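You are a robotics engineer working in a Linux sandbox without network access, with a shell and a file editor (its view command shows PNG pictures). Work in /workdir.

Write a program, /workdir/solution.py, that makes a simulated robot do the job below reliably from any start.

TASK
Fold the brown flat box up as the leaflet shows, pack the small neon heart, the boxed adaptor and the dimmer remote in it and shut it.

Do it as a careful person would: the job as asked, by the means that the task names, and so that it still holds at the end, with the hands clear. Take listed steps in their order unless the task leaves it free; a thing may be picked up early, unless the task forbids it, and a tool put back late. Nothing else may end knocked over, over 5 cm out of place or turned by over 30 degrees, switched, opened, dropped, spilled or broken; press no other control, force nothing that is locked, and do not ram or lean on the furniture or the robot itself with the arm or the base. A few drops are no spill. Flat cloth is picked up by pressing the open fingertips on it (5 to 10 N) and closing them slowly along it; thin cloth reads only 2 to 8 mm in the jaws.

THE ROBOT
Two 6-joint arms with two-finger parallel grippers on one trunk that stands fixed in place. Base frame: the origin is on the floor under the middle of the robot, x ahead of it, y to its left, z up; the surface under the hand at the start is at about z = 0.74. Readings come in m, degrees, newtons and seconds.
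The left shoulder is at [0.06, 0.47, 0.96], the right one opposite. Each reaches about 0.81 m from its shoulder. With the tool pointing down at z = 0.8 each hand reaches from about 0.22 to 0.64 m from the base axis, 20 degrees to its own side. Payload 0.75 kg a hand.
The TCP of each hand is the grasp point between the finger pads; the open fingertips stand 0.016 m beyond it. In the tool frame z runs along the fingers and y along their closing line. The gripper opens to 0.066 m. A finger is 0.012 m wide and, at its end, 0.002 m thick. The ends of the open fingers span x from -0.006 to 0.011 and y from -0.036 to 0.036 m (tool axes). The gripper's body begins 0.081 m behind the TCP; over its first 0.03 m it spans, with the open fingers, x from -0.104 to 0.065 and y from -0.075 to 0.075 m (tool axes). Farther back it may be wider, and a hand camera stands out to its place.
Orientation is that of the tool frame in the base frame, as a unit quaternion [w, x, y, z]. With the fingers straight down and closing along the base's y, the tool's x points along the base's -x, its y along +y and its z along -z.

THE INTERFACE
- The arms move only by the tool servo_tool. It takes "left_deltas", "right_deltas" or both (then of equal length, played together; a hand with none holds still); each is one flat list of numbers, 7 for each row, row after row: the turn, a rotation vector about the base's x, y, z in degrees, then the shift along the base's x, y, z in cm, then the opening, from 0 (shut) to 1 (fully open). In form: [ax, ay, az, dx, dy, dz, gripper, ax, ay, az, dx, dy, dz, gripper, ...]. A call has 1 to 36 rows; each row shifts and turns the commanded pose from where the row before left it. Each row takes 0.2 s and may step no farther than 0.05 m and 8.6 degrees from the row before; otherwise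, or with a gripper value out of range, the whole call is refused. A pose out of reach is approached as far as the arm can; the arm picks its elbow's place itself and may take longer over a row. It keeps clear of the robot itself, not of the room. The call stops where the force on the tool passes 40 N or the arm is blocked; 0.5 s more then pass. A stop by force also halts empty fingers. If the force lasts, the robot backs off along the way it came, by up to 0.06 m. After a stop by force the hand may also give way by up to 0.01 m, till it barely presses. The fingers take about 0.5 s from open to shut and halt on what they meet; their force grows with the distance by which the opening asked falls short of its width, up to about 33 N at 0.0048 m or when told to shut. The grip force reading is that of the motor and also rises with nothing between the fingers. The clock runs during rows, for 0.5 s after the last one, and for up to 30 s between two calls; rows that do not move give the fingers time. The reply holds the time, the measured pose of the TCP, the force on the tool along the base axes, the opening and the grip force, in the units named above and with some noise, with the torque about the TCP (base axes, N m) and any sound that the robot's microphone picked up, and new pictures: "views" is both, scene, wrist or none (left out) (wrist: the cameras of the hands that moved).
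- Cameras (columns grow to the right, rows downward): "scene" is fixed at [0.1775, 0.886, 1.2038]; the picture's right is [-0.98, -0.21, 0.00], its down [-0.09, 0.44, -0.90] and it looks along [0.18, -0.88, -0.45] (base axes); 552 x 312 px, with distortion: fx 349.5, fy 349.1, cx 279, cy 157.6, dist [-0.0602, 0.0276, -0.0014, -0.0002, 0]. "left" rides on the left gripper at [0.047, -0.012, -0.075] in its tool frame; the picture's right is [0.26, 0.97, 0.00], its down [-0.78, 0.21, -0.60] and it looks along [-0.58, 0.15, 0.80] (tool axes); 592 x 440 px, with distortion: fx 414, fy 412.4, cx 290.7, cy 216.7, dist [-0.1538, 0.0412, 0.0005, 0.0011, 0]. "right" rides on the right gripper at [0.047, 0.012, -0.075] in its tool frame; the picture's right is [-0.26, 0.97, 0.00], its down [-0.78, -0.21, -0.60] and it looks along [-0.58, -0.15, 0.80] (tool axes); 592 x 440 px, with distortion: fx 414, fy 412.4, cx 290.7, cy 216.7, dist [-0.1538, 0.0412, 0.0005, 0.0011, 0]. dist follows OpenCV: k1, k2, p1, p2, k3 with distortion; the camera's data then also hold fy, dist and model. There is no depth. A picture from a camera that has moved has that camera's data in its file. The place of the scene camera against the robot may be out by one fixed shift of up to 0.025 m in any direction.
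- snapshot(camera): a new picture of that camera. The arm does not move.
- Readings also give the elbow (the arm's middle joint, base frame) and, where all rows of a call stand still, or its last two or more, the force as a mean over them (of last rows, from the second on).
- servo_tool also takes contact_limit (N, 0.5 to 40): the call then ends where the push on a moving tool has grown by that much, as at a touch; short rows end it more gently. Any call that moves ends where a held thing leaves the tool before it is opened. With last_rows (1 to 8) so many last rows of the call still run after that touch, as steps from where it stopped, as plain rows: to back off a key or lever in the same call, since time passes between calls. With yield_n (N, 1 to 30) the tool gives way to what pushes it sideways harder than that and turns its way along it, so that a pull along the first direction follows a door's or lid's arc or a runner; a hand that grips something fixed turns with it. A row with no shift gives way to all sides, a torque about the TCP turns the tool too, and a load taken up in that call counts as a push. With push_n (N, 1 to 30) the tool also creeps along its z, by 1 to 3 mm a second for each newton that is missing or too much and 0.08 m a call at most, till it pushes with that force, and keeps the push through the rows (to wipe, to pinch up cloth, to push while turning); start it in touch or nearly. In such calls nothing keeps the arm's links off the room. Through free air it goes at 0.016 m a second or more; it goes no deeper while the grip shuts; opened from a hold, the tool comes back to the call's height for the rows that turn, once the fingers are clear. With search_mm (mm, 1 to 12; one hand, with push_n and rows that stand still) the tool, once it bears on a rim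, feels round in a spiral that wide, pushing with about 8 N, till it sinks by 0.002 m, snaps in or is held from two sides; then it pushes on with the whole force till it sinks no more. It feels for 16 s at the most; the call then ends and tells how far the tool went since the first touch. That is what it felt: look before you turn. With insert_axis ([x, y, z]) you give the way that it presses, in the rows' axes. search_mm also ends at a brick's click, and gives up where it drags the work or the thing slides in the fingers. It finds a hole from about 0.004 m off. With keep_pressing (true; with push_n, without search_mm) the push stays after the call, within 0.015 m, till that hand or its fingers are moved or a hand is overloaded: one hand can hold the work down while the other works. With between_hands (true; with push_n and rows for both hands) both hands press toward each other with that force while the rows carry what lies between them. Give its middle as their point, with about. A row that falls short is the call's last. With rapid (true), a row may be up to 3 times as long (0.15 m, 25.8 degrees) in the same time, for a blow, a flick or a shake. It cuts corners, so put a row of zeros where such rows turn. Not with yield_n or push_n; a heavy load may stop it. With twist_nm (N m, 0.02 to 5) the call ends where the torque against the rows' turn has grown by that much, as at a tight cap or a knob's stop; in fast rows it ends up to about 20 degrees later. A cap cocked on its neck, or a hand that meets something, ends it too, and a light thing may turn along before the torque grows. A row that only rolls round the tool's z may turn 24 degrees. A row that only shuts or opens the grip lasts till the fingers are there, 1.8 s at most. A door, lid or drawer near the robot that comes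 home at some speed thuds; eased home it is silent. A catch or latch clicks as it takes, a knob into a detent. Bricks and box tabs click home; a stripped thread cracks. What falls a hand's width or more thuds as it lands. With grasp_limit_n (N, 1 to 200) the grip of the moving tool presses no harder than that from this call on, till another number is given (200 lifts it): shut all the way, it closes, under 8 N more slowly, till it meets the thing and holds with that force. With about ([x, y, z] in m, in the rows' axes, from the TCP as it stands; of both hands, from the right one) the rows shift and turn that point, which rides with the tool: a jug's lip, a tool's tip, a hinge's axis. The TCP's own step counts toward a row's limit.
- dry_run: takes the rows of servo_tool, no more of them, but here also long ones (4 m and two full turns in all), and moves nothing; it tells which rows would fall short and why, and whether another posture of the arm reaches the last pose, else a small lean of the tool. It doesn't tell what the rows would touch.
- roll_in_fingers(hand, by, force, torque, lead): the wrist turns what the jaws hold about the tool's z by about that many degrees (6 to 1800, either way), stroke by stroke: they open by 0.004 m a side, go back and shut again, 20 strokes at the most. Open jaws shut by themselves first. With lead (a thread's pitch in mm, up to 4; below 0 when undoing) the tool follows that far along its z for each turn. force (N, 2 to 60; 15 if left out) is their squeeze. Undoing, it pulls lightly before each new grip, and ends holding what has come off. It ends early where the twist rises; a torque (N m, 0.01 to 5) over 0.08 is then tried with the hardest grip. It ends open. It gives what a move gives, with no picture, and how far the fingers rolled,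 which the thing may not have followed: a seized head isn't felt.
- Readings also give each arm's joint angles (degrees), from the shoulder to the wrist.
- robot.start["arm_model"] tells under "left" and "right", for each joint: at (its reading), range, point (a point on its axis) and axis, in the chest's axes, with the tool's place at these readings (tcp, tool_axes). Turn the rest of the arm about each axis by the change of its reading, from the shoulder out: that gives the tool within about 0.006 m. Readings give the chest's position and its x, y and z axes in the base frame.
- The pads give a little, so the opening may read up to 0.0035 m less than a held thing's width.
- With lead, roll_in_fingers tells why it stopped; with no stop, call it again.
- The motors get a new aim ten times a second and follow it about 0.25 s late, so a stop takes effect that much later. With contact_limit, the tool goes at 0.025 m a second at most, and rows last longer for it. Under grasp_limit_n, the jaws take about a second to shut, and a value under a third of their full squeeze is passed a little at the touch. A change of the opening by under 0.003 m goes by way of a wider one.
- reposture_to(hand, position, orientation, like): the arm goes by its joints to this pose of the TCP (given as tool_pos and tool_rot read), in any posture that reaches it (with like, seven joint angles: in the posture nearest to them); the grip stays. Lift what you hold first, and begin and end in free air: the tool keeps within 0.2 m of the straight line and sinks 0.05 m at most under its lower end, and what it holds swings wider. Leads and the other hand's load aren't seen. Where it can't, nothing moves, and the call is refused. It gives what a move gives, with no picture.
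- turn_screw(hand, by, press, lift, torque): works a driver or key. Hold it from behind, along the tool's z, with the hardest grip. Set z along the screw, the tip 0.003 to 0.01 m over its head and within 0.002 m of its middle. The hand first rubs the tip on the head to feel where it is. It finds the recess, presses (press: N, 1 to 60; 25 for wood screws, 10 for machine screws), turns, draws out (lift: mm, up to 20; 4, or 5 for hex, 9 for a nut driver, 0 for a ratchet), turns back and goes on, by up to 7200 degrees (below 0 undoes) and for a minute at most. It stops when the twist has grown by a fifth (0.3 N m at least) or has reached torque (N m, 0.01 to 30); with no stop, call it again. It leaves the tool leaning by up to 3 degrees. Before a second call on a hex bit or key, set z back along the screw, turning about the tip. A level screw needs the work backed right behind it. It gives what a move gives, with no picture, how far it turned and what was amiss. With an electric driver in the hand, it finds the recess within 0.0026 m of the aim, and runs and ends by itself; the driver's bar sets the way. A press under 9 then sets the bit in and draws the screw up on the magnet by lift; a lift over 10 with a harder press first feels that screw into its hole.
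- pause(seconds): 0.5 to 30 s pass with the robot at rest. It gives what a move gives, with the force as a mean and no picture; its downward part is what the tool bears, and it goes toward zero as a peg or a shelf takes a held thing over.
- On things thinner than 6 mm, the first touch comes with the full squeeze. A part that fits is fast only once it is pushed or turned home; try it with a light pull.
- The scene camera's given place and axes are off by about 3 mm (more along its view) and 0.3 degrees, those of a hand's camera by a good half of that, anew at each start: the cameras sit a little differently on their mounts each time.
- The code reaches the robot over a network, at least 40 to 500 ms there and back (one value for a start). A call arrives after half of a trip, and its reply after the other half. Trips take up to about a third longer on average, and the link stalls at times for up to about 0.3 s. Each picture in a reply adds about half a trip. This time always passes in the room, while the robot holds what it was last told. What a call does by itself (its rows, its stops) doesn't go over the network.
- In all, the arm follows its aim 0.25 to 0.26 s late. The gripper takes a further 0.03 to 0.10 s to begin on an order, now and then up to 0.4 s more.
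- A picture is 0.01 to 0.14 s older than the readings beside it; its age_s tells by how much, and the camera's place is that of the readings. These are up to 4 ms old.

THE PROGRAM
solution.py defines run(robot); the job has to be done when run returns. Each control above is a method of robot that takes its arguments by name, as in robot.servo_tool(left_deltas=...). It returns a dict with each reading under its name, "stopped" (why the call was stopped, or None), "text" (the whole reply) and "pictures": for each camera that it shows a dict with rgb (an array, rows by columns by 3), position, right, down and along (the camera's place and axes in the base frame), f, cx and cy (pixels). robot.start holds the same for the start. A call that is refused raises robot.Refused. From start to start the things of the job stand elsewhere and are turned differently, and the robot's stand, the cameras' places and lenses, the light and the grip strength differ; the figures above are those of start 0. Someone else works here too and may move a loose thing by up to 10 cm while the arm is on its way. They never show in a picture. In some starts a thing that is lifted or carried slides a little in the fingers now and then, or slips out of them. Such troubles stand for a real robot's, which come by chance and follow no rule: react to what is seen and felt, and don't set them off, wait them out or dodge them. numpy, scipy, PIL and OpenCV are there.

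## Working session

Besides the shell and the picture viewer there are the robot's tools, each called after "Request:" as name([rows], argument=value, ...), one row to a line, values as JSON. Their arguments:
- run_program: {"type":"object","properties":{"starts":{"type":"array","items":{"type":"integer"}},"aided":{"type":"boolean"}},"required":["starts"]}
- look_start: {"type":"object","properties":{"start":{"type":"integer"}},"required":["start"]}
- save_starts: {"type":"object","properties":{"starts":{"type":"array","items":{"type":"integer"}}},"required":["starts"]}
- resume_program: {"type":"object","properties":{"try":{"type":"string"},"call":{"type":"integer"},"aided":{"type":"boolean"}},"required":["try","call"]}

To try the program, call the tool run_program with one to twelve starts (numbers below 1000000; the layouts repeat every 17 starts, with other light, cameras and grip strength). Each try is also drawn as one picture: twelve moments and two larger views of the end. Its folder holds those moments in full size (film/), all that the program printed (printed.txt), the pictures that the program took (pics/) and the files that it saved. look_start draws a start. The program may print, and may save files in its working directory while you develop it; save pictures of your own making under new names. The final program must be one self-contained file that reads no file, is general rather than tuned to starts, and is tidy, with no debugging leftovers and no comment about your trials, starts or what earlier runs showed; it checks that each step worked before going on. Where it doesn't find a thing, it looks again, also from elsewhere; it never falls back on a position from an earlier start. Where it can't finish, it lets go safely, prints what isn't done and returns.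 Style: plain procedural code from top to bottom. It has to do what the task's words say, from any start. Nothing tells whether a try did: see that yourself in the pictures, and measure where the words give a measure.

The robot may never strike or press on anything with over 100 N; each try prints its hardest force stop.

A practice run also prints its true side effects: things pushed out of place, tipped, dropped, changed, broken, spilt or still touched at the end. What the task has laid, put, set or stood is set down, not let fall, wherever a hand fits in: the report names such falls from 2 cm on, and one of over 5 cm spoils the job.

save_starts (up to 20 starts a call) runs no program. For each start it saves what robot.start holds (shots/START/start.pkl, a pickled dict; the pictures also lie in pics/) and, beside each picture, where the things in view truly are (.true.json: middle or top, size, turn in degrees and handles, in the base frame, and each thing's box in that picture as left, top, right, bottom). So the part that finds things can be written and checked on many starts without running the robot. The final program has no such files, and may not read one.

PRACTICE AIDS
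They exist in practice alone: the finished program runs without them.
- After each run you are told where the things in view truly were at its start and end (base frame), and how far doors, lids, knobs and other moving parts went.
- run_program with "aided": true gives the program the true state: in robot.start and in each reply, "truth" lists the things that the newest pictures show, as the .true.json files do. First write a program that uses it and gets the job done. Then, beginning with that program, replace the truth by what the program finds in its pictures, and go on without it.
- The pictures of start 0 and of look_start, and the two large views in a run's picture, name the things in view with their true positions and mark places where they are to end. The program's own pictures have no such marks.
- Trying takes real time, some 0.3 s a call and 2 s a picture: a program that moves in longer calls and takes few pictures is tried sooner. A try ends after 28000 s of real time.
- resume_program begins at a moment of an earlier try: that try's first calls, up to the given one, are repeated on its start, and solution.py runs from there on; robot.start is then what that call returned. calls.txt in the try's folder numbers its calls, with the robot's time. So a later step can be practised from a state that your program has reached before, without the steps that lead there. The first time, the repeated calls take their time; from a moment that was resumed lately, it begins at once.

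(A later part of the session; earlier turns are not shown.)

```bash
cd /workdir && cat src/40_see.py dev/debug.py dev/x1.py dev/build.py dev/ed.py dev/lg; sed -n 280,310p runs/062_start5/moves.txt | cut -c1-220
```

```text
# ---------------------------------------------------------------- seeing the box

# The open fingers in the left camera's picture, in focal lengths from its middle.
FINGERS = np.array([[(-0.75, -0.30), (-0.295, -0.33), (-0.295, -0.19), (-0.66, 0.56), (-0.75, 0.56)],
                    [(0.325, -0.165), (0.75, 0.085), (0.75, 0.56), (0.37, 0.56), (0.27, -0.09)]])
MAP_CORNER, MAP_CELL, MAP_SHAPE = np.array([0.05, -0.25]), 0.003, (300, 250)
DICE = np.random.default_rng(0)


def set_up_estimate():
    W['x'] = np.zeros(SIZE)
    W['x'][BOX] = 0.38, 0.17, 0, 0.74
    spread = np.full(SIZE, 1e-4)
    spread[3] = 0.001
    for hand in HANDS:
        spread[ZEROS[hand]] = np.radians([1.0, 0.6, 0.8, 2.2, 2.2, 2.2])
        spread[MOUNT[hand]] = [0.0015, 0.0015, 0.0025] + [0.003] * 3
    W['P'] = np.diag(spread ** 2)


def doubt(index, spread):
    """Widen the estimate's spread of some values, as after a thing was touched."""
    index = np.arange(SIZE)[index]
    W['P'][index, index] += np.square(spread)


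def table_colour(picture):
    """The colour that the pale table has in a camera."""
    rgb = picture['rgb'][::4, ::4].reshape(-1, 3).astype('f4') + 8
    pale = (rgb.min(1) > 110) & (rgb.max(1) < 1.35 * rgb.min(1))
    return np.median(rgb[pale], 0) if pale.sum() > 200 else np.full(3, 180, 'f4')


def take_picture(hand):
    """A hand camera's picture with the arm's state, its colours relative to the table's and its free part."""
    picture = dict(W['robot'].snapshot(camera=hand)['pictures'][hand], hand=hand, q=motor_angles(hand))
    debug_picture(picture)
    return develop(picture)


def develop(picture):
    hand = picture['hand']
    colour = (cv2.GaussianBlur(picture['rgb'].astype('f4'), (0, 0), 0.7) + 8) / W[hand]['white']
    free = np.ones(colour.shape[:2], 'u1')
    for finger in FINGERS * [1 if hand == 'left' else -1, 1]:
        cv2.fillConvexPoly(free, (finger * picture['f'] + [picture['cx'], picture['cy']]).astype('i4'), 0)
    picture.update(colour=colour, free=free, card=card_evidence(colour) * free)
    return picture


def card_evidence(colour):
    """For each pixel 1 if it shows brown card, -1 if something else, 0 if it is too dark or too red to tell."""
    red, green, blue = np.moveaxis(colour, -1, 0)
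    tint, light = np.log((red + green) / (2 * blue)), colour.mean(2)
    unclear = (light < 0.2) | ((light < 0.4) & (tint < 0.3)) | (np.log(red / green) > 0.13 + 0.4 * np.abs(tint))
    unclear = cv2.dilate(cv2.morphologyEx(unclear.astype('u1'), cv2.MORPH_OPEN, np.ones((7, 7))), np.ones((7, 7)))
    return np.clip((tint - 0.16) / 0.09, -1, 1) * (1 - unclear)


def camera_pose(picture, x):
    """The camera's place and axes, and their derivative (shift, turn) by the estimate."""
    hand = picture['hand']
    tcp, axes, jacobian = forward(hand, picture['q'] + x[ZEROS[hand]] + x[PLAY])
    mount = x[MOUNT[hand]]
    place = tcp + axes @ (W[hand]['camera'][0] + mount[:3])
    view = axes @ spin(mount[3:]) @ W[hand]['camera'][1]
    slope = np.zeros((6, SIZE))
    jacobian[:3] += np.cross(jacobian[3:].T, place - tcp).T
    slope[:, ZEROS[hand]] = slope[:, PLAY] = jacobian
    slope[:, MOUNT[hand]] = np.kron(np.eye(2), axes)
    return place, view, slope


def project(picture, place, view, points):
    """Pixels of points, and whether they lie in the picture."""
    local = (points - place) @ view
    depth = np.maximum(local[..., 2], 1e-3)
    a, b = local[..., 0] / depth, local[..., 1] / depth
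    k1, k2, p1, p2 = picture['dist'][:4]
    r2 = a * a + b * b
    bend = 1 + k1 * r2 + k2 * r2 * r2
    column = picture['f'] * (a * bend + 2 * p1 * a * b + p2 * (r2 + 2 * a * a)) + picture['cx']
    row = picture['fy'] * (b * bend + p1 * (r2 + 2 * b * b) + 2 * p2 * a * b) + picture['cy']
    rows, columns = picture['rgb'].shape[:2]
    seen = (local[..., 2] > 0.02) & (r2 < 1.5) & (column > 2) & (column < columns - 3) & (row > 2) & (row < rows - 3)
    return np.stack([column, row], -1), seen


def from_above(picture, image, corner, cell, shape, height=0.0):
    """An image of the picture laid on a level plane so high over the table: columns along x, rows along y."""
    place, view, _ = camera_pose(picture, W['x'])
    rows, columns = np.indices(shape)
    points = np.stack([corner[0] + columns * cell, corner[1] + rows * cell, np.full(shape, W['x'][3] + height)], -1)
    pixels, seen = project(picture, place, view, points)
    pixels[~seen] = -10
    return cv2.remap(image.astype('f4'), pixels.astype('f4'), None, cv2.INTER_LINEAR)


def cover(picture, evidence, guesses):
    """For each guess of the estimate, the sum of the evidence that the box's outline would cover."""
    place = camera_pose(picture, W['x'])[0]
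    shadows = []
    for name, (matrix, shift) in panel_frames(guesses).items():
        points = np.swapaxes(matrix @ CORNERS[name].T, 1, 2) + shift[:, None] - place
        scale = (place[2] - W['x'][3]) / np.maximum(-points[..., 2:], 0.01)
        shadows.append(np.round((place[:2] + points[..., :2] * scale - MAP_CORNER) / MAP_CELL * 4).astype('i4'))
    sums = []
    for polygons in zip(*shadows):
        mask = np.zeros(MAP_SHAPE, 'u1')
        for polygon in polygons:
            cv2.fillConvexPoly(mask, polygon, 1, shift=2)
        sums.append(cv2.mean(evidence, mask)[0] * cv2.countNonZero(mask))
    return np.array(sums)


def search_box(pictures, low, high):
    """The estimate between two bounds whose outline covers the most card and the least else."""
    maps = [from_above(picture, picture['card'], MAP_CORNER, MAP_CELL, MAP_SHAPE) for picture in pictures]
    guesses, best = DICE.uniform(low, high, (1500, SIZE)), np.zeros((0, SIZE))
    for width_left in 0.15 * 0.7 ** np.arange(8):
        guesses = np.vstack([best, guesses])
        scores = sum(cover(picture, evidence, guesses) for picture, evidence in zip(pictures, maps))
        best = guesses[np.argsort(-scores)[:15]]
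        blend = best[DICE.integers(15, size=(3, 200))]
        guesses = blend[0] + 0.5 * (blend[1] - blend[2]) + DICE.normal(size=(200, SIZE)) * width_left * (high - low) / 2
        guesses = np.clip(guesses, low, high)
    return best[0]


def hits_box(frames, place, points):
    """Whether the rays from a place through points meet any panel."""
    hit = np.zeros(len(points), bool)
    for name, (matrix, shift) in frames.items():
        normals, limits = FACES[name]
        room = limits - normals @ ((place - shift) @ matrix)
        rate = (points - place) @ matrix @ normals.T + 1e-12
        enter, leave = np.where(rate < 0, room / rate, 0).max(1), np.where(rate > 0, room / rate, 1e9).min(1)
        hit |= enter < leave
    return hit


def silhouette(x, place):
    """Points on the box's outline as seen from a place, the outward direction at each,
    and how each moves with the estimate."""
    frames = panel_frames(x)
    points, ways, slopes = [], [], []
    for name, (matrix, shift) in frames.items():
        rim = RIMS[name][0] @ matrix.T + shift
        slope = np.zeros((len(rim), 3, SIZE))
        slope[:, :, [0, 1, 3]] = np.eye(3)
        slope[:, :, 2] = np.cross(UP, rim - frames['floor'][1])
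        points.append(rim)
        ways.append(RIMS[name][1] @ matrix.T)
        slopes.append(slope)
        while name != 'floor':
            parent, point, axis, _ = PANELS[name]
            matrix, shift = frames[parent]
            pivot = matrix @ np.array([*point, CARD / 2]) * MM + shift
            slope[:, :, ANGLE[name]] = np.cross(matrix @ [*axis, 0], rim - pivot)
            name = parent
    points, slopes = np.vstack(points), np.vstack(slopes)
    aside = np.cross(np.vstack(ways), points - place)
    aside /= np.linalg.norm(aside, axis=1)[:, None] + 1e-12
    aside *= np.where(hits_box(frames, place, points + aside * 0.2 * MM), -1, 1)[:, None]
    for distance in (0.2, 2, 4):
        free = ~hits_box(frames, place, points + aside * distance * MM)
        points, aside, slopes = points[free], aside[free], slopes[free]
    return points, aside, slopes


def sample(image, pixels):
    return map_coordinates(image, [pixels[..., 1], pixels[..., 0]], order=1)


def outline_misses(picture, x, reach):
    """By how many pixels the card's edges in the picture lie off the expected outline (nan where there is none
    within reach), and how that outline moves with the estimate."""
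    place, view, camera_slope = camera_pose(picture, x)
    points, aside, slopes = silhouette(x, place)
    pixels, seen = project(picture, place, view, points)
    points, aside, slopes, pixels = points[seen], aside[seen], slopes[seen], pixels[seen]
    gradient = np.stack([project(picture, place, view, points + e * 1e-5)[0] - pixels for e in np.eye(3)], -1) / 1e-5
    tangent = np.einsum('nij,nj->ni', gradient, np.cross(points - place, aside))
    normal = np.c_[-tangent[:, 1], tangent[:, 0]] / (np.linalg.norm(tangent, axis=1)[:, None] + 1e-9)
    normal *= np.sign(np.einsum('ni,nij,nj->n', normal, gradient, aside))[:, None]
    steps = np.arange(-reach - 3, reach + 3.1)
    profile = sample(picture['card'], pixels[:, None] + normal[:, None] * steps[:, None])
    inside, outside = profile[:, 2:-3], profile[:, 3:-2]
    crossing = (inside > 0) & (outside <= 0) & (profile[:, :-5] > 0.3) & (profile[:, 5:] < -0.3)
    offsets = np.where(crossing, steps[2:-3] + inside / np.maximum(inside - outside, 1e-6), 1e3)
    misses = offsets[np.arange(len(offsets)), np.abs(offsets).argmin(1)]
    clear = np.all(profile[:, reach:reach + 7] != 0, 1)
    pull = np.einsum('ni,nij->nj', normal, gradient)
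    rows = np.einsum('ni,nij->nj', pull, slopes) - np.c_[pull, np.cross(points - place, pull)] @ camera_slope
    return np.where(misses < 1e3, misses, np.nan)[clear], rows[clear]


def fit_box(picture, x):
    """Correct the estimate by the box's outline in a picture, beginning at x. Tells whether they agree."""
    W['x'][PLAY] = 0
    W['P'][PLAY] = W['P'][:, PLAY] = 0
    doubt(PLAY, np.radians(0.07))
    prior, firmness = W['x'], np.linalg.inv(W['P'])
    for reach in (40, 30, 20, 12, 8, 5, 3, 3):
        misses, rows = outline_misses(picture, x, reach)
        found = np.isfinite(misses)
        rows, offsets, step, noise = rows[found], misses[found], np.zeros(SIZE), max(0.6, reach / 8)
        for k in range(6):
            weight = 1 / (1 + ((offsets - rows @ step) / (noise * (1 + 8 / (1 + k * k)))) ** 2) / (3 * noise) ** 2
            total = firmness + rows.T @ (rows * weight[:, None])
            step = np.linalg.solve(total, rows.T @ (weight * offsets) + firmness @ (prior - x))
        x = x + step
    share = np.sum(np.abs(offsets - rows @ step) < 2) / max(len(misses), 1)
    debug_fit(picture, len(misses), share, x)
    if share < 0.7 or len(misses) < 30:
        return False
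    W['x'], W['P'] = x, np.linalg.inv(total)
    return True


import pickle, base64, zlib, time
np.set_printoptions(precision=1, suppress=True, linewidth=200)
DBG = {'calls': 0, 'truth': {}, 'truth_now': {}, 'loud': False, 'notes': [], 'fits': []}
SHORT = {'left side': 'side-', 'right side': 'side+', 'front wall': 'front', 'back wall': 'back', 'wall top': 'top', 'inner wall': 'inner',
         'left front ear': 'front ear-', 'right front ear': 'front ear+', 'left back ear': 'back ear-', 'right back ear': 'back ear+',
         'lid': 'lid', 'lid flap': 'flap', 'left lid wing': 'wing-', 'right lid wing': 'wing+'}


def wrap(robot):
    def proxy(name):
        def call(**k):
            if name != 'dry_run':
                DBG['calls'] += 1
            r = getattr(robot, name)(**k)
            if 'truth' in r:
                DBG['truth_now'] = things(r)
                DBG['truth'].update(things(r))
            return r
        return staticmethod(call)
    if 'truth' in robot.start:
        DBG['truth'].update(things(robot.start))
    return type('R', (), dict({n: proxy(n) for n in ('servo_tool', 'snapshot', 'pause', 'dry_run', 'reposture_to')}, start=robot.start, Refused=robot.Refused))


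def things(r):
    t = r['truth']
    t = t['things'] if isinstance(t, dict) else t
    return {SHORT.get(a['name'].replace('brown flat box ', ''), a['name']): a for a in t}


def log(*a, **k):
    with open('log.txt', 'a') as f:
        print(*a, file=f, **k)


def debug_note(*a):
    DBG['notes'] += ['%.1f' % v if isinstance(v, float) else str(v) for v in a]


def flush():
    if DBG['notes']: log('   ', *DBG['notes'])
    DBG['notes'] = []


def debug_call(h):
    r = W['reading']
    p, A = tip_pose(h)
    g, B, _ = forward(h, W[h]['goal'] + W['x'][ZEROS[h]])
    R = box_frame()[1].T
    s = '#%d t%.0f %s %s e%s F%s w%.1f N%.0f' % (DBG['calls'], r['clock'], h[0], in_box(p), R @ (p - g - B @ TIP) * 1000, (R @ r[h + '_force']).round(0), width(h), r[h + '_finger_force'])
    extra = ' '.join(l for l in r['text'].split('\n') if not l.startswith(('left_', 'right_', 'clock', 'chest', 'left joints', 'right joints')))
    s += ' ' + re.sub(r'stops so far: \d+, the hardest at \d+ N', '', extra)
    with open('moves.txt', 'a') as f:
        print(s, file=f)
    if DBG['loud'] or r['stopped'] or 'heard' in r['text'] or 'out of reach' in r['text']:
        flush(); log(s[:260])


def state():
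    return {k: v if k != 'reading' else {a: b for a, b in v.items() if a != 'pictures'} for k, v in W.items() if k != 'robot'}


def debug_picture(picture):
    with open('pic_%03d.pkl' % DBG['calls'], 'wb') as f:
        pickle.dump(dict(picture=picture, W=state(), truth=DBG['truth_now']), f)


def short(k):
    return k.replace('ont ear', 'e').replace('ack ear', 'e')


def tell(tag='', cam='scene'):
    if not DBG['truth']: return
    W['robot'].snapshot(camera=cam); flush()
    t = DBG['truth_now']; b = t.get('brown flat box')
    log('T%d' % DBG['calls'], tag, b and (*b['centre'], b['yaw'], b['tilt']), ' '.join('%s=%.0f' % (short(k), v['now']) for k, v in sorted(t.items()) if abs(v.get('now', 0)) > 2))


def debug_look(names):
    flush(); t = DBG['truth_now']; b = t.get('brown flat box'); x = W['x']
    s = 'L%d t%.0f (%.3f %.3f %.0f)' % (DBG['calls'], W['reading']['clock'], x[0], x[1], np.degrees(x[2]))
    if b: s += ' e(%.0f %.0f %.0f)' % ((x[0] - b['centre'][0]) * 1000, (x[1] - b['centre'][1]) * 1000, np.degrees(x[2]) - b['yaw'])
    for k in CREASES:
        if k in names or k in t and abs(t[k]['now'] - angle(k)) > 5:
            s += ' %s=%.0f' % (short(k), angle(k)) + ('/%.0f' % t[k]['now'] if k in t else '')
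    log(s, *DBG['fits']); DBG['fits'] = []


def checkpoint(tag):
    flush(); log('== %s %d t%.0f' % (tag, DBG['calls'], W['reading']['clock']), end=' ')
    with open('ck_%s.pkl' % tag, 'wb') as f:
        pickle.dump((state(), DBG['calls']), f)


def restore(robot):
    old, DBG['calls'] = pickle.loads(zlib.decompress(base64.b64decode(RESUME)))
    W.update(old); W['robot'] = wrap(robot); DBG['truth'] = {'x': 0} if 'truth' in robot.start else {}


def debug_fit(picture, n, share, x):
    DBG['fits'].append('%s%d:%.2f' % (picture['hand'][0], n, share))


_print = print
def print(*a, file=None, **k):
    if file is None: flush(); log('!!%d' % DBG['calls'], *a, *DBG['fits']); DBG['fits'] = []
    _print(*a, file=file, **k)


def begin(robot):
    if RESUME: return restore(robot)
    W.update(robot=wrap(robot), reading=robot.start, clicks=0)
    set_up_estimate(); set_up_arms(robot.start)


debug_tell = tell


def debug_spot(name, score, whole, place, yaw):
    t = [v for k, v in DBG['truth_now'].items() if name in k]
    if score < 0.3: return
    s = 'S%d %s %.2f%s (%.3f %.3f %.0f)' % (DBG['calls'], name[-6:], score, 'W' if whole else '', *place, yaw)
    if t: s += ' e(%.0f %.0f %.0f)' % (*((place - t[0]['centre'][:2]) * 1000), (yaw - t[0]['yaw'] + 90) % 180 - 90)
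    flush(); log(s)
def probe(hand, base, places):
    tcp, axes = W[hand]['aim']; rows = []
    for p in base + places:
        t = p['place'] - p['axes'] @ p['tip']
        rows += [*np.degrees(unspin(p['axes'] @ axes.T)), *((t - tcp) * 100), min(1, p['gap'] / 66)]; tcp, axes = t, p['axes']
    return W['robot'].dry_run(**{hand + '_deltas': [float(v) for v in rows]})['text']
def run(robot):
    begin(robot); W['reading'] = robot.start
    for closing, a, b in (((-1, 0, 0), 0, 0), ((-1, 0, 0), 0, 20), ((-1, 0, 0), 8, 10), ((-1, 0, 0), 8, 30), ((-1, 1, 0), 0, 0), ((-1, 1, 0), 8, 20), ((0, 1, 0), 10, 35), ((0, 1, 0), 20, 35)):
        A = tool_axes(along(np.tan(np.radians(a)), -np.tan(np.radians(b)), -1), along(*closing)); out = []
        for v, w in ((-76, 57), (-76, 75), (-70, 95), (-45, 95), (-20, 110), (-76, 130)):
            us = list(range(-140, -49, 10))
            t = probe('left', [stop(at(-110, 20, 140), A, 4)], [stop(at(u, v, w), A, 4) for u in us])
            m = re.search(r'short: row ([\d, ]+)', t); bad = [int(k) for k in re.findall(r'\d+', m[1])] if m else []
            out.append(''.join('x' if i + 2 in bad else '.' for i in range(len(us))))
        log(closing, a, b, *out)
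"""build.py main.py [checkpoint.pkl | pic_NNN.pkl]: dev build of solution.py"""
import sys, glob, base64, zlib, pickle
t = ''.join(open(f).read() for f in sorted(glob.glob('src/[1-9]*.py'))).split('def run(')[0] + open('dev/debug.py').read()
if len(sys.argv) > 2:
    c = pickle.load(open(sys.argv[2], 'rb'))
    s, n = (c['W'], int(sys.argv[2].split('_')[-1][:-4])) if isinstance(c, dict) else c
    t += 'RESUME = %r\n' % base64.b64encode(zlib.compress(pickle.dumps((s, n)))).decode(); print('resume at call', n)
else: t += 'RESUME = None\n'
t += open(sys.argv[1]).read()
open('solution.py', 'w').write(t); compile(t, 's', 'exec')

def sub(f,a,b,n=1):
    t=open(f).read(); assert t.count(a)>=1,(f,a)
    if n==1: assert t.count(a)==1,(f,a,t.count(a))
    open(f,'w').write(t.replace(a,b))
def between(f,a,b,new):
    t=open(f).read(); i=t.index(a); j=t.index(b,i) if b else len(t); open(f,'w').write(t[:i]+new+t[j:])
A='src/30_arms.py';E='src/40_see.py';L='src/45_look.py';F='src/50_fold.py';P='src/60_pack.py';S='src/70_shut.py';R='src/90_run.py'
#!/bin/bash
# lg run [from-pattern] [lines]
for d in runs/$1*; do echo "--- $d"; sed -n "/${2:-.}/,\$p" $d/log.txt | sed 's/approached as far as the arm can//; s/(the readings are from after the stop)//; s/the commanded pose is now the measured one//; s/Once more, because//' | cut -c1-${4:-200} | head -${3:-70}; done
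```

```bash
cd /workdir && grep -n "def seat_tabs" -A28 runs/062_start5/solution.py; ls runs/066_start0 | head -60; grep -n "other arm" runs/066_start0/moves.txt | cut -c1-250 | head
```

```text
1123:def seat_tabs():
1124-    """Press on the ridge of the doubled wall while the right hand eases its grip, so that the tabs click home."""
1125-    release_side()
1126-    for name in (*FRONT, 'front ear+', 'front ear-', *SIDES):
1127-        expect(name, {'top': 73, 'inner': 106}.get(name, 89.5), 1.5)
1128-    for _ in range(3):
1129-        look('left', side_views(-1))
1130-        press_on('left', at(-80, -77, 58), tool_axes(along(0.12, -0.16, -1), along(*ACROSS)), 14, 4, height=30)
1131-        debug_tell('pressed')
1132-        if in_box(tip_pose('left')[0])[2] > 52:
1133-            set_jaws('right', 14)
1134-            wait(1)
1135-            debug_tell('eased')
1136-            if not W['clicks']:
1137-                set_jaws('right', 0)
1138-        lift_off('left', height=30)
1139-        go('left', box_stop(-85, 40, 130, DOWN, ACROSS))
1140-        if W['clicks']:
1141-            break
1142-    set_jaws('right', 30)
1143-    lift_off('right', height=110)
1144-
1145-
1146-def lock_front():
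1147-    roll_front()
1148-    squeeze_front()
1149-    debug_tell('f')
1150-    seat_tabs()
1151-    expect('top', 90, 2)
calls.txt
ck_00.pkl
ck_01.pkl
ck_02.pkl
ck_03.pkl
ck_04.pkl
ck_05.pkl
ck_06.pkl
ck_07.pkl
ck_08.pkl
ck_09.pkl
ck_10.pkl
film
film.png
log.txt
moves.txt
pic_003.pkl
pic_005.pkl
pic_014.pkl
pic_016.pkl
pic_018.pkl
pic_020.pkl
pic_022.pkl
pic_024.pkl
pic_026.pkl
pic_028.pkl
pic_030.pkl
pic_032.pkl
pic_046.pkl
pic_064.pkl
pic_080.pkl
pic_092.pkl
pic_104.pkl
pic_106.pkl
pic_108.pkl
pic_126.pkl
pic_142.pkl
pic_154.pkl
pic_164.pkl
pic_166.pkl
pic_173.pkl
pic_176.pkl
pic_178.pkl
pic_180.pkl
pic_182.pkl
pic_184.pkl
pic_187.pkl
pic_203.pkl
pic_223.pkl
pic_239.pkl
pic_242.pkl
pic_249.pkl
pic_251.pkl
pic_256.pkl
pic_269.pkl
pic_281.pkl
pic_286.pkl
pic_297.pkl
pic_311.pkl
pic_316.pkl
222:#270 t568 l [-78.8  25.6 131.1] e[  1.2 102.6  43.1] F[-2.  4.  0.] w50.8 N0 left hand out of reach, approached as far as the arm can: row 1 (row 1: the arm would meet the other arm; short by 0.017 m and 2.0 degrees)
224:#272 t571 l [-78.5  24.6 131.2] e[ -0.1   0.3 -79.9] F[-1.  3.  1.] w64.7 N0 left hand out of reach, approached as far as the arm can: row 1 (row 1: the arm would meet the other arm; short by 0.027 m and 1.0 degrees)
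244:#298 t630 l [-79.9  15.  125.7] e[ 0.1 92.  37.7] F[-1.  3.  1.] w35.4 N0 left hand out of reach, approached as far as the arm can: row 2 (row 2: the arm would meet the other arm; short by 0.035 m and 3.0 degrees)
245:#299 t632 l [-79.3  13.9 125.9] e[ 0.6 -1.1  0.2] F[-0.  3.  0.] w26.4 N0 left hand out of reach, approached as far as the arm can: row 1 (row 1: the arm would meet the other arm; short by 0.003 m and 0.0 degrees)
246:#300 t633 r [  9.5 -79.5   9.4] e[ 1.  -0.3 -0.6] F[ 3.  3. -1.] w22.3 N0 right hand out of reach, approached as far as the arm can: row 1 (row 1: the arm would meet the other arm; short by 0.004 m and 1.0 degrees)
247:#301 t634 l [-78.9  14.  125.4] e[ 0.4  0.3 -0.5] F[-1.  3.  0.] w40.3 N0 left hand out of reach, approached as far as the arm can: row 1 (row 1: the arm would meet the other arm; short by 0.003 m and 0.0 degrees)
268:#328 t695 l [-78.8  21.7 127.7] e[ 1.2 98.7 39.7] F[-2.  4.  0.] w50.8 N0 left hand out of reach, approached as far as the arm can: row 1 (row 1: the arm would meet the other arm; short by 0.007 m and 1.0 degrees)
269:#329 t697 l [-78.6  21.1 127.8] e[ 0.2 -0.5  0.1] F[0. 3. 0.] w34.8 N0 left hand out of reach, approached as far as the arm can: row 1 (row 1: the arm would meet the other arm; short by 0.004 m and 0.0 degrees)
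270:#330 t698 r [  7.  -80.3  12.3] e[-0.6 -0.8  0.1] F[-0. -1. -1.] w22.3 N0 right hand out of reach, approached as far as the arm can: row 1 (row 1: the arm would meet the other arm; short by 0.007 m and 1.0 degrees)
271:#331 t700 l [-78.   19.6 127.9] e[ 0.6 -1.2  0.1] F[-0.  2.  1.] w48.7 N0 left hand out of reach, approached as far as the arm can: row 1 (row 1: the arm would meet the other arm; short by 0.003 m and 0.0 degrees)
```

```bash
cd /workdir && head -40 runs/062_start5/moves.txt | cut -c1-200; echo; sed -n 205,226p runs/066_start0/moves.txt | cut -c1-160; dev/lg 062 . 25
```

```text
#249 t451 l [-77.8  41.3 139.5] e[ 0.2  1.3 -0.5] F[ 1. -3. -0.] w65.9 N0 
#251 t458 l [-102.5   46.8   69.4] e[-2.8  1.8 -0.6] F[-1. -1.  1.] w39.8 N0 
#252 t459 l [-99.8  44.9  21.8] e[-0.1 -0.1 -0.2] F[-0. -1.  2.] w39.8 N0 
#253 t460 l [-94.8  44.4  22.5] e[ 1.7 -0.6  0.5] F[-2.  2. -0.] w2.0 N33 
#254 t462 r [ -69.1 -110.9  152.5] e[ 0.9 -0.9 -7.5] F[-1. -3. -1.] w65.9 N0 
#256 t466 r [   8.1 -176.8   78.7] e[-1.9  2.2 -0.6] F[-2. -2.  1.] w60.1 N0 
#257 t470 r [ 11.4 -69.8  44.1] e[ 1.4 -7.9 -4.1] F[-0. -1.  3.] w53.8 N0 
#259 t473 r [  8.5 -73.2  20. ] e[-1.5 -4.2 -1.3] F[1. 2. 5.] w38.2 N1 
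#261 t474 r [  6.8 -75.8  17.8] e[-3.2 -1.3  1.2] F[ 4.  8. -0.] w25.4 N2 
#262 t476 r [  6.6 -78.2  18.2] e[-3.4  0.6  2.1] F[3. 7. 0.] w19.9 N32 
#263 t477 r [  7.5 -79.3  18. ] e[-2.5 -0.5  1.9] F[1. 5. 1.] w18.3 N33 
#264 t479 r [  9.  -81.3  18.7] e[-1.  -2.5  2.6] F[1. 2. 1.] w11.3 N33 
#265 t481 r [  8.9 -82.7  17.2] e[-1.1 -3.9  1.1] F[1. 5. 0.] w8.6 N33 
#267 t483 l [-89.6  40.9 135.5] e[ 4.3 -3.3  2.7] F[ 0.  0. -2.] w29.6 N0 
#268 t488 l [-79.   41.6 137.5] e[-1.   1.6 -2.5] F[-1.  3. -0.] w65.9 N0 
#270 t491 l [-81.5 -77.1  85. ] e[-1.5 -0.1 -3. ] F[-1.  3.  1.] w5.1 N0 the right forearm leant on something, up to 8 N
#271 t492 l [-81.6 -76.9  75.4] e[-1.6  0.1 -0.6] F[1. 0. 2.] w5.1 N0 
#272 t493 l [-80.1 -75.6  58.3] e[-0.1  1.4  3.3] F[-2.  2.  6.] w5.1 N0 
#273 t495 l [-80.3 -75.6  58. ] e[-0.2  0.  -0.3] F[-1. -1. 20.] w4.7 N0 
#275 t496 r [ 11.9 -81.3  16.9] e[ 3.1 -8.2  0.8] F[ 0.  1. -0.] w14.0 N0 heard: click, click
#278 t499 l [-79.1 -75.6  87.6] e[ 1.  -1.6  1.6] F[-0.  0. -2.] w5.1 N0 
#279 t501 l [-84.1  40.  133.3] e[0.9 0.  3.3] F[ 1. -3. -1.] w5.1 N0 
#280 t502 r [ 11.7 -81.6  17.7] e[ 2.9 -8.5  1.6] F[-1. -3. -0.] w30.0 N0 
#281 t504 r [ 12.6 -85.8 125.3] e[ 0.9 -4.2 -2.4] F[-0. -0. -2.] w30.0 N0 
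#282 t508 l [-21.6 343.9 246.9] e[-0.3  0.4  6.4] F[ 2. -1.  1.] w65.5 N0 
#283 t509 r [ -67.6 -107.1  164.4] e[2.4 2.9 4.4] F[1. 3. 0.] w65.9 N0 
#285 t512 r [ -27.2 -325.2  244.8] e[-2.3 -0.8  4.4] F[2. 2. 1.] w65.9 N0 
#286 t515 l [-38.3 159.7 134.6] e[ 1.7 -0.3 -5.4] F[-1.  2.  0.] w65.5 N0 
#288 t517 l [ 95.4 125.4 145.4] e[-1.4  3.1 -4.6] F[-3.  2.  0.] w43.7 N0 
#289 t521 r [-49.9 -14.2  94.4] e[ 0.1 -2.2 -8.6] F[-2. -4.  0.] w19.9 N0 
#290 t522 r [-50.9 -14.5  21.4] e[-0.9 -2.5  0.4] F[1. 1. 2.] w19.9 N0 
#291 t523 r [-50.1 -10.   20.4] e[-0.1  2.  -0.6] F[-2. -3.  2.] w19.9 N0 
#292 t525 r [-50.1  -9.1   5. ] e[-0.1  2.9  5. ] F[-2. -3.  5.] w20.3 N0 
#293 t526 r [-49.9  -9.3   4.7] e[ 0.2 -0.2 -0.4] F[ 0.  2. 17.] w20.3 N0 
#294 t527 l [ 94.  121.4  67.1] e[-2.8 -0.9 -0.9] F[-0.  1.  1.] w43.7 N0 
#295 t529 l [ 95.9 122.9  19.7] e[-0.8  0.6 -2.3] F[ 1. -0.  2.] w43.7 N0 
#296 t530 l [ 97.  124.4  18.8] e[ 0.5  2.1 -3.2] F[ 2. -1.  1.] w2.0 N33 
#297 t536 l [68.6 44.6 19.5] e[-4.6  3.6 -2.5] F[-11.   9.   2.] w2.0 N33 
#299 t546 l [52.4 83.3 26.5] e[-0.2  1.9  2.5] F[ 3. -3. -2.] w25.0 N0 
#300 t547 l [ 55.   81.8 133.8] e[2.4 0.4 3.8] F[-0.  0. -2.] w65.9 N0 

#246 t515 l [-113.1 -138.7   23.2] e[ 0.2  2.  -0.2] F[-2.  4.  3.] w1.7 N33 
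#247 t517 l [-96.2   0.7 134.3] e[ 0.6 -0.4  1.1] F[-0. -1. -2.] w29.9 N0 
#248 t522 l [-78.7  38.4 140.1] e[-0.7 -1.6  0.1] F[ 1. -4.  0.] w64.7 N0 
#250 t525 l [-77.6  41.4 140.6] e[0.4 1.4 0.6] F[ 3. -3. -0.] w64.7 N0 
#252 t533 l [-100.5   47.    67.4] e[-1.3  2.  -2.6] F[ 0. -1.  1.] w40.3 N0 
#253 t534 l [-98.9  45.5  21.6] e[ 0.3  0.5 -0.4] F[ 0. -1.  1.] w40.3 N0 
#254 t536 l [-96.3  44.7  21.7] e[ 0.2 -0.3 -0.3] F[-1.  3.  1.] w1.7 N33 
#255 t538 r [ -72.9 -109.3  150.1] e[-2.9  0.7 -9.9] F[-1. -3. -0.] w66.1 N0 
#257 t542 r [   6.7 -177.3   86.3] e[-3.3  1.7  7.1] F[-3. -2.  0.] w59.7 N0 
#258 t547 r [ 15.2 -68.   42.1] e[ 5.3 -6.1 -6.1] F[-1. -2.  4.] w53.9 N0 
#260 t550 r [ 11.4 -74.2  12.7] e[ 1.4 -5.2 -8.6] F[0. 2. 4.] w38.3 N1 
#262 t553 r [  9.6 -75.4  11.2] e[-0.4 -0.9 -5.4] F[1. 3. 0.] w26.1 N2 stopped in row 2 (right hand): the held thing left the tool; the commanded pose is now th
#263 t554 r [ 10.  -74.9  12.5] e[ 0.  -0.4 -4.1] F[-1. -1.  1.] w25.8 N3 stopped in row 1 (right hand): the held thing left the tool; the commanded pose is now
#264 t556 r [ 10. -79.  15.] e[ 0.  -0.2 -1.1] F[ 2.  4. -2.] w18.0 N26 
#265 t557 r [ 11.5 -81.   15.7] e[ 1.5 -2.2 -0.4] F[3. 4. 0.] w8.4 N31 
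#267 t560 l [-93.2  44.1 135.2] e[0.5 0.  3.7] F[-0.  1. -2.] w29.9 N0 
#268 t566 l [-79.1  37.9 137.5] e[-1.1 -2.1 -2.5] F[-2.  4. -1.] w64.7 N0 
#270 t568 l [-78.8  25.6 131.1] e[  1.2 102.6  43.1] F[-2.  4.  0.] w50.8 N0 left hand out of reach, approached as far as the arm can: row 1 (row 1: the arm wou
#271 t570 l [-78.5  24.8 131.1] e[ 0.3 -0.8 -0. ] F[-1.  3. -1.] w64.7 N0 
#272 t571 l [-78.5  24.6 131.2] e[ -0.1   0.3 -79.9] F[-1.  3.  1.] w64.7 N0 left hand out of reach, approached as far as the arm can: row 1 (row 1: the arm wou
#273 t573 l [-110.1   57.9  170.7] e[ 1.5 -4.7 -0.3] F[ 3. -4. -1.] w64.7 N0 
#274 t576 l [-20.  338.6 244.7] e[-0.6  0.4  4.4] F[ 3. -1.  1.] w64.7 N0 
--- runs/062_start5
== 4 248 t450
>> lock
L250 t451 (0.350 0.086 -0) e(7 3 1) l105:0.89
    jaws 2.0
L255 t462 (0.350 0.082 -0) e(5 0 1) r115:0.98
T258 b (0.347, 0.082, 0.742, -1.0, 0) front=89 fre+=92 fre-=90 inner=11 side+=90 side-=90 top=93
T260 d (0.346, 0.08, 0.742, -2.0, 0) front=89 fre+=90 fre-=90 inner=48 side+=90 side-=90 top=97
    jaws 19.9 jaws 18.3 jaws 11.3 jaws 8.6
T266 f (0.345, 0.078, 0.742, -2.0, 0) front=90 fre+=90 fre-=90 inner=108 side+=89 side-=90 top=72
L269 t488 (0.351 0.076 -0) e(7 -1 1) l59:0.93
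T274 pressed (0.349, 0.073, 0.743, -1.0, 1) front=90 fre+=90 fre-=90 inner=106 side+=89 side-=90 top=74
#275 t496 r [ 11.9 -81.3  16.9] e[ 3.1 -8.2  0.8] F[ 0.  1. -0.] w14.0 N0 heard: click, click
T277 eased (0.349, 0.073, 0.742, -1.0, 0) front=90 fre+=90 fre-=90 inner=88 side+=89 side-=89 top=91
L284 t509 (0.356 0.074 -0) e(7 1 1) front=88/90 r95:0.98
== 5 284 t509
>> back ears
L287 t515 (0.356 0.075 -0) e(7 2 1) l146:0.99
    jaws 2.0 jaws 2.0
L306 t559 (0.355 0.073 0) e(7 1 0) l142:0.99
    jaws 2.0 jaws 2.0
== 6 320 t596
>> back
L323 t604 (0.354 0.072 -0) e(7 1 1) r229:1.00
    jaws 8.6 jaws 8.6
T341 back held (0.347, 0.069, 0.741, -1.0, 0) back=90 be+=90 be-=90 front=90 fre-=90 inner=92 lid=17 side+=89 side-=90 top=87
```

```bash
cd /workdir && dev/lg 066 'locking' 22 170
```

```text
--- runs/066_start0
== 10 249 t522 >> locking the front wall
L251 t525 (0.349 0.088 0) e(-0 1 0) l96:0.98
    jaws 1.7
L256 t538 (0.346 0.086 0) e(-3 0 0) r131:0.98
T259 b (0.35, 0.087, 0.742, 0.0, 0) be-=-3 front=90 fre+=92 fre-=91 inner=11 side+=90 side-=90 top=96
T261 d (0.349, 0.084, 0.742, -1.0, 0) be-=-3 front=90 fre+=90 fre-=90 inner=55 side+=90 side-=90 top=98
#262 t553 r [  9.6 -75.4  11.2] e[-0.4 -0.9 -5.4] F[1. 3. 0.] w26.1 N2 stopped in row 2 (right hand): the held thing left the tool; 
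#263 t554 r [ 10.  -74.9  12.5] e[ 0.  -0.4 -4.1] F[-1. -1.  1.] w25.8 N3 stopped in row 1 (right hand): the held thing left the tool; 
    jaws 18.0 jaws 8.4
T266 f (0.348, 0.083, 0.743, -1.0, 1) be-=-3 front=90 fre+=90 fre-=90 inner=110 side+=89 side-=90 top=71
L269 t566 (0.348 0.082 -0) e(-0 -1 1) l55:0.87
#270 t568 l [-78.8  25.6 131.1] e[  1.2 102.6  43.1] F[-2.  4.  0.] w50.8 N0 left hand out of reach, : row 1 (row 1: the arm would meet the other arm; short by 0.017 m an
!!270  the left hand was stopped (out of reach)
#272 t571 l [-78.5  24.6 131.2] e[ -0.1   0.3 -79.9] F[-1.  3.  1.] w64.7 N0 left hand out of reach, : row 1 (row 1: the arm would meet the other arm; short by 0.027 m an
L281 t590 (0.347 0.085 -0) e(-1 2 -0) l66:0.97
    jaws 1.7
L286 t603 (0.344 0.083 -0) e(-1 1 1) r89:0.98
T289 b (0.345, 0.083, 0.741, 0.0, 0) be-=-3 front=90 fre-=90 inner=101 side+=89 side-=90 top=78
T291 d (0.345, 0.083, 0.741, 0.0, 0) be-=-3 front=90 fre-=90 inner=101 side+=89 side-=90 top=78
    jaws 8.4
T294 f (0.344, 0.082, 0.742, -1.0, 0) be-=-3 front=90 fre-=90 inner=102 side+=89 side-=90 top=79
L297 t628 (0.346 0.081 0) e(0 1 0) top=73/79 l56:0.95
--- runs/066_start11
== 10 249 t472 >> locking the front wall
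L251 t473 (0.352 0.092 1) e(3 5 0) l109:0.96
    jaws 1.7
L256 t485 (0.350 0.090 1) e(1 4 -0) r117:0.98
T259 b (0.35, 0.087, 0.742, 1.0, 0) front=89 fre+=91 fre-=90 inner=10 side+=90 side-=90 top=96
T261 d (0.349, 0.084, 0.742, -1.0, 0) front=90 fre+=90 fre-=90 inner=49 side+=90 side-=90 top=98
    jaws 19.0 jaws 9.2
T265 f (0.349, 0.084, 0.742, 0.0, 0) front=90 fre+=90 fre-=90 inner=109 side+=89 side-=90 top=70
L268 t507 (0.353 0.087 1) e(4 4 1) l56:0.95
#269 t510 l [-78.2  23.6 128.2] e[  1.8 100.6  40.2] F[-1.  2.  0.] w50.7 N0 left hand out of reach, : row 1 (row 1: the arm would meet the other arm; short by 0.013 m an
!!269  the left hand was stopped (out of reach)
#271 t512 l [-77.9  22.9 128.3] e[  1.3  -0.2 -79.9] F[-1.  2. -1.] w64.9 N0 left hand out of reach, : row 1 (row 1: the arm would meet the other arm; short by 0.025 m an
L280 t528 (0.352 0.086 1) e(3 4 -0) l62:0.97
    jaws 1.7
L285 t541 (0.351 0.086 1) e(4 4 0) r86:0.98
T288 b (0.348, 0.082, 0.741, 1.0, 0) front=90 fre-=90 inner=102 side+=89 side-=90 top=77
T290 d (0.348, 0.082, 0.741, 1.0, 0) front=90 fre-=90 inner=102 side+=89 side-=90 top=77
    jaws 8.2
T293 f (0.348, 0.08, 0.742, 0.0, 0) front=90 fre-=90 inner=102 side+=89 side-=90 top=78
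L296 t563 (0.352 0.082 1) e(4 4 0) top=73/79 l60:0.87
#297 t566 l [-75.4  27.3 128.5] e[  4.6 104.3  40.5] F[-1.  4.  0.] w50.7 N0 left hand out of reach, : row 1 (row 1: the arm would meet the other arm; short by 0.013 m an
!!297  the left hand was stopped (out of reach)
--- runs/066_start2
== 10 242 t418 >> locking the front wall
L244 t419 (0.352 0.091 1) e(5 -2 -0) l106:0.96
    jaws 1.9
L249 t430 (0.349 0.090 1) e(2 -2 0) r126:1.00
T252 b (0.348, 0.093, 0.742, 2.0, 0) front=89 fre+=92 fre-=90 inner=10 side+=90 side-=90 top=95
T254 d (0.347, 0.09, 0.742, 0.0, 0) front=90 fre+=91 fre-=90 inner=47 side+=90 side-=90 top=98
    jaws 20.9 jaws 18.6 jaws 12.9 jaws 8.4
T260 f (0.347, 0.09, 0.742, 1.0, 0) front=90 fre+=90 fre-=90 inner=110 side+=89 side-=90 top=70
L263 t453 (0.353 0.086 1) e(6 -3 0) l59:0.95
#264 t455 l [-78.6  28.4 130.4] e[  1.4 105.4  42.4] F[-1.  4.  0.] w50.9 N0 left hand out of reach, : row 1 (row 1: the arm would meet the other arm; short by 0.016 m an
!!264  the left hand was stopped (out of reach)
#266 t457 l [-78.4  27.6 130.7] e[  0.5   0.1 -79.7] F[-2.  3.  0.] w65.4 N0 left hand out of reach, : row 1 (row 1: the arm would meet the other arm; short by 0.026 m an
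L275 t473 (0.352 0.085 1) e(6 -3 -1) l71:0.96
    jaws 1.9
L280 t484 (0.349 0.087 1) e(4 -2 0) r87:0.98
T283 b (0.346, 0.088, 0.742, 1.0, 0) front=90 fre-=90 inner=102 side+=89 side-=90 top=77
T285 d (0.346, 0.088, 0.741, 1.0, 0) front=90 fre-=90 inner=102 side+=89 side-=90 top=77
    jaws 8.4
T288 f (0.346, 0.086, 0.742, 1.0, 0) front=90 fre-=90 inner=103 side+=89 side-=90 top=78
L291 t504 (0.352 0.078 1) e(4 -6 -0) top=73/78 l59:0.92
#292 t506 l [-76.9  34.1 131.2] e[  3.1 111.1  43.2] F[-2.  3.  0.] w50.9 N0 left hand out of reach, : row 1 (row 1: the arm would meet the other arm; short by 0.018 m an
!!292  the left hand was stopped (out of reach)
--- runs/066_start3
== 10 241 t421 >> locking the front wall
L243 t422 (0.353 0.089 -0) e(2 -2 -0) inner=0/6 l99:0.99
    jaws 1.8
L248 t433 (0.351 0.087 -0) e(1 -2 -0) inner=0/6 r157:1.00
T251 b (0.352, 0.09, 0.742, 0.0, 0) front=87 fre+=94 fre-=89 inner=12 side+=91 side-=90 top=94
T253 d (0.35, 0.086, 0.742, -2.0, 0) front=88 fre+=90 fre-=90 inner=49 side+=90 side-=90 top=97
    jaws 9.5 jaws 8.4
T257 f (0.351, 0.086, 0.742, -1.0, 0) front=90 fre+=90 fre-=90 inner=108 side+=88 side-=90 top=72
L260 t454 (0.352 0.084 -0) e(3 -3 1) l56:0.96
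#261 t455 l [-76.9  20.1 127.8] e[ 3.1 97.1 39.8] F[-2.  4.  1.] w50.8 N0 left hand out of reach, : row 1 (row 1: the arm would meet the other arm; short by 0.007 m and 1
!!261  the left hand was stopped (out of reach)
#263 t457 l [-76.5  18.8 127.6] e[  1.2  -1.4 -80.2] F[-2.  3. -0.] w64.9 N0 left hand out of reach, : row 1 (row 1: the arm would meet the other arm; short by 0.025 m an
L272 t473 (0.351 0.082 -0) e(2 -4 -0) l72:0.92
    jaws 1.8
L277 t484 (0.349 0.084 -1) e(2 -2 0) r89:0.98
T280 b (0.347, 0.086, 0.741, -1.0, 0) front=90 fre-=90 inner=101 side+=89 side-=90 top=78
T282 d (0.347, 0.086, 0.741, -1.0, 0) front=90 fre-=90 inner=101 side+=89 side-=90 top=78
    jaws 8.4
T285 f (0.347, 0.083, 0.742, -1.0, 0) front=90 fre-=90 inner=101 side+=89 side-=90 top=79
L288 t504 (0.351 0.078 -0) e(3 -4 1) top=73/80 inner=106/100 l56:0.91
#289 t506 l [-76.5  17.8 125. ] e[ 3.5 94.8 37. ] F[-2.  3.  0.] w34.5 N0 left hand out of reach, : row 2 (row 2: the arm would meet the other arm; short by 0.034 m and 3
!!289  the left hand was stopped (out of reach)
--- runs/066_start6
== 10 239 t438 >> locking the front wall
L241 t440 (0.357 0.090 1) e(0 8 1) top=55/47 inner=0/14 l98:0.95
    jaws 1.7
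L246 t452 (0.355 0.083 1) e(-3 3 1) top=55/47 inner=0/14 r157:0.99
T249 b (0.359, 0.08, 0.742, 0.0, 0) front=88 fre+=91 fre-=90 inner=24 side+=89 side-=90 top=88
T251 d (0.358, 0.078, 0.742, -1.0, 0) front=89 fre+=90 fre-=90 inner=56 side+=90 side-=90 top=97
#253 t464 r [  7.3 -73.5  13.3] e[-2.7  5.2 -2.9] F[-3. -3.  0.] w25.2 N1 stopped in row 1 (right hand): the held thing left the tool; 
    jaws 8.4
T255 f (0.36, 0.08, 0.742, 0.0, 0) front=90 fre+=90 fre-=90 inner=105 side+=89 side-=89 top=75
L258 t473 (0.358 0.083 1) e(-2 3 1) l59:0.92
#259 t474 l [-79.1   5.5 121.1] e[ 0.9 82.5 33.1] F[-1.  4.  1.] w35.0 N0 left hand out of reach, : row 2 (row 2: the arm would meet the other arm; short by 0.026 m and 3
!!259  the left hand was stopped (out of reach)
#261 t477 l [-78.8   4.6 121.4] e[  3.4  -1.9 -79.6] F[-2.  3.  1.] w48.4 N0 left hand out of reach, : row 1 (row 1: the arm would meet the other arm; short by 0.026 m an
L270 t492 (0.358 0.083 2) e(-2 4 2) l72:0.96
    jaws 2.0
L275 t504 (0.358 0.084 2) e(-1 6 2) r90:0.99
T278 b (0.359, 0.079, 0.741, 1.0, 0) front=90 fre-=90 inner=101 side+=89 side-=89 top=78
T280 d (0.359, 0.079, 0.741, 1.0, 0) front=90 fre-=90 inner=101 side+=89 side-=89 top=78
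    jaws 8.4
T283 f (0.358, 0.077, 0.742, 0.0, 0) front=90 fre-=90 inner=101 side+=89 side-=90 top=79
L286 t526 (0.358 0.079 2) e(-1 4 1) top=73/79 l58:0.98
#287 t528 l [-75.5  12.3 122.3] e[ 4.5 89.3 34.3] F[-2.  3.  0.] w35.0 N0 left hand out of reach, : row 2 (row 2: the arm would meet the other arm; short by 0.029 m and 3
--- runs/066_start8
== 10 238 t516 >> locking the front wall
L240 t519 (0.351 0.091 1) e(5 2 -0) l64:0.95
    jaws 2.0
L245 t532 (0.347 0.087 1) e(1 -0 -0) side-=85/90 r143:0.99
T248 b (0.346, 0.086, 0.742, 0.0, 0) front=90 fre+=95 fre-=90 inner=9 side+=91 side-=90 top=97
T250 d (0.345, 0.084, 0.742, -1.0, 0) front=90 fre+=92 fre-=90 inner=50 side+=91 side-=90 top=98
    jaws 20.4 jaws 9.2
T254 f (0.346, 0.084, 0.742, 0.0, 0) front=90 fre+=90 fre-=90 inner=110 side+=90 side-=90 top=70
L259 t560 (0.350 0.083 1) e(5 -0 -0) l25:0.88 l27:0.81 l81:0.99
#260 t563 l [-40.4   2.9 168.7] e[39.6 79.9 80.7] F[-1.  4.  1.] w35.3 N0 left hand out of reach, : row 3 (row 3: the arm would meet the other arm; short by 0.023 m and 1
!!260  the left hand was stopped (out of reach)
L270 t584 (0.348 0.084 2) e(3 2 1) l35:1.00
    jaws 2.0
L275 t598 (0.345 0.082 2) e(1 0 1) r85:1.00
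T278 b (0.344, 0.082, 0.741, 1.0, 0) front=90 fre-=90 inner=100 side+=89 side-=90 top=79
T280 d (0.344, 0.082, 0.741, 1.0, 0) front=90 fre-=90 inner=100 side+=89 side-=90 top=79
    jaws 8.5
T283 f (0.344, 0.079, 0.742, 1.0, 0) front=90 fre-=90 inner=101 side+=89 side-=90 top=80
#284 t617 l [-92.3  41.6 134.3] e[ 0.4 -2.6  2.6] F[-0. -0. -2.] w30.0 N0 heard: click, click
L288 t626 (0.349 0.076 2) e(5 -0 -0) top=73/80 inner=106/100 l25:0.92 l25:0.92 l82:1.00
#289 t629 l [-41.5   5.7 167.7] e[38.5 82.7 79.7] F[-2.  3. -1.] w34.6 N0 left hand out of reach, : row 3 (row 3: the arm would meet the other arm; short by 0.022 m and 1
!!289  the left hand was stopped (out of reach)
```

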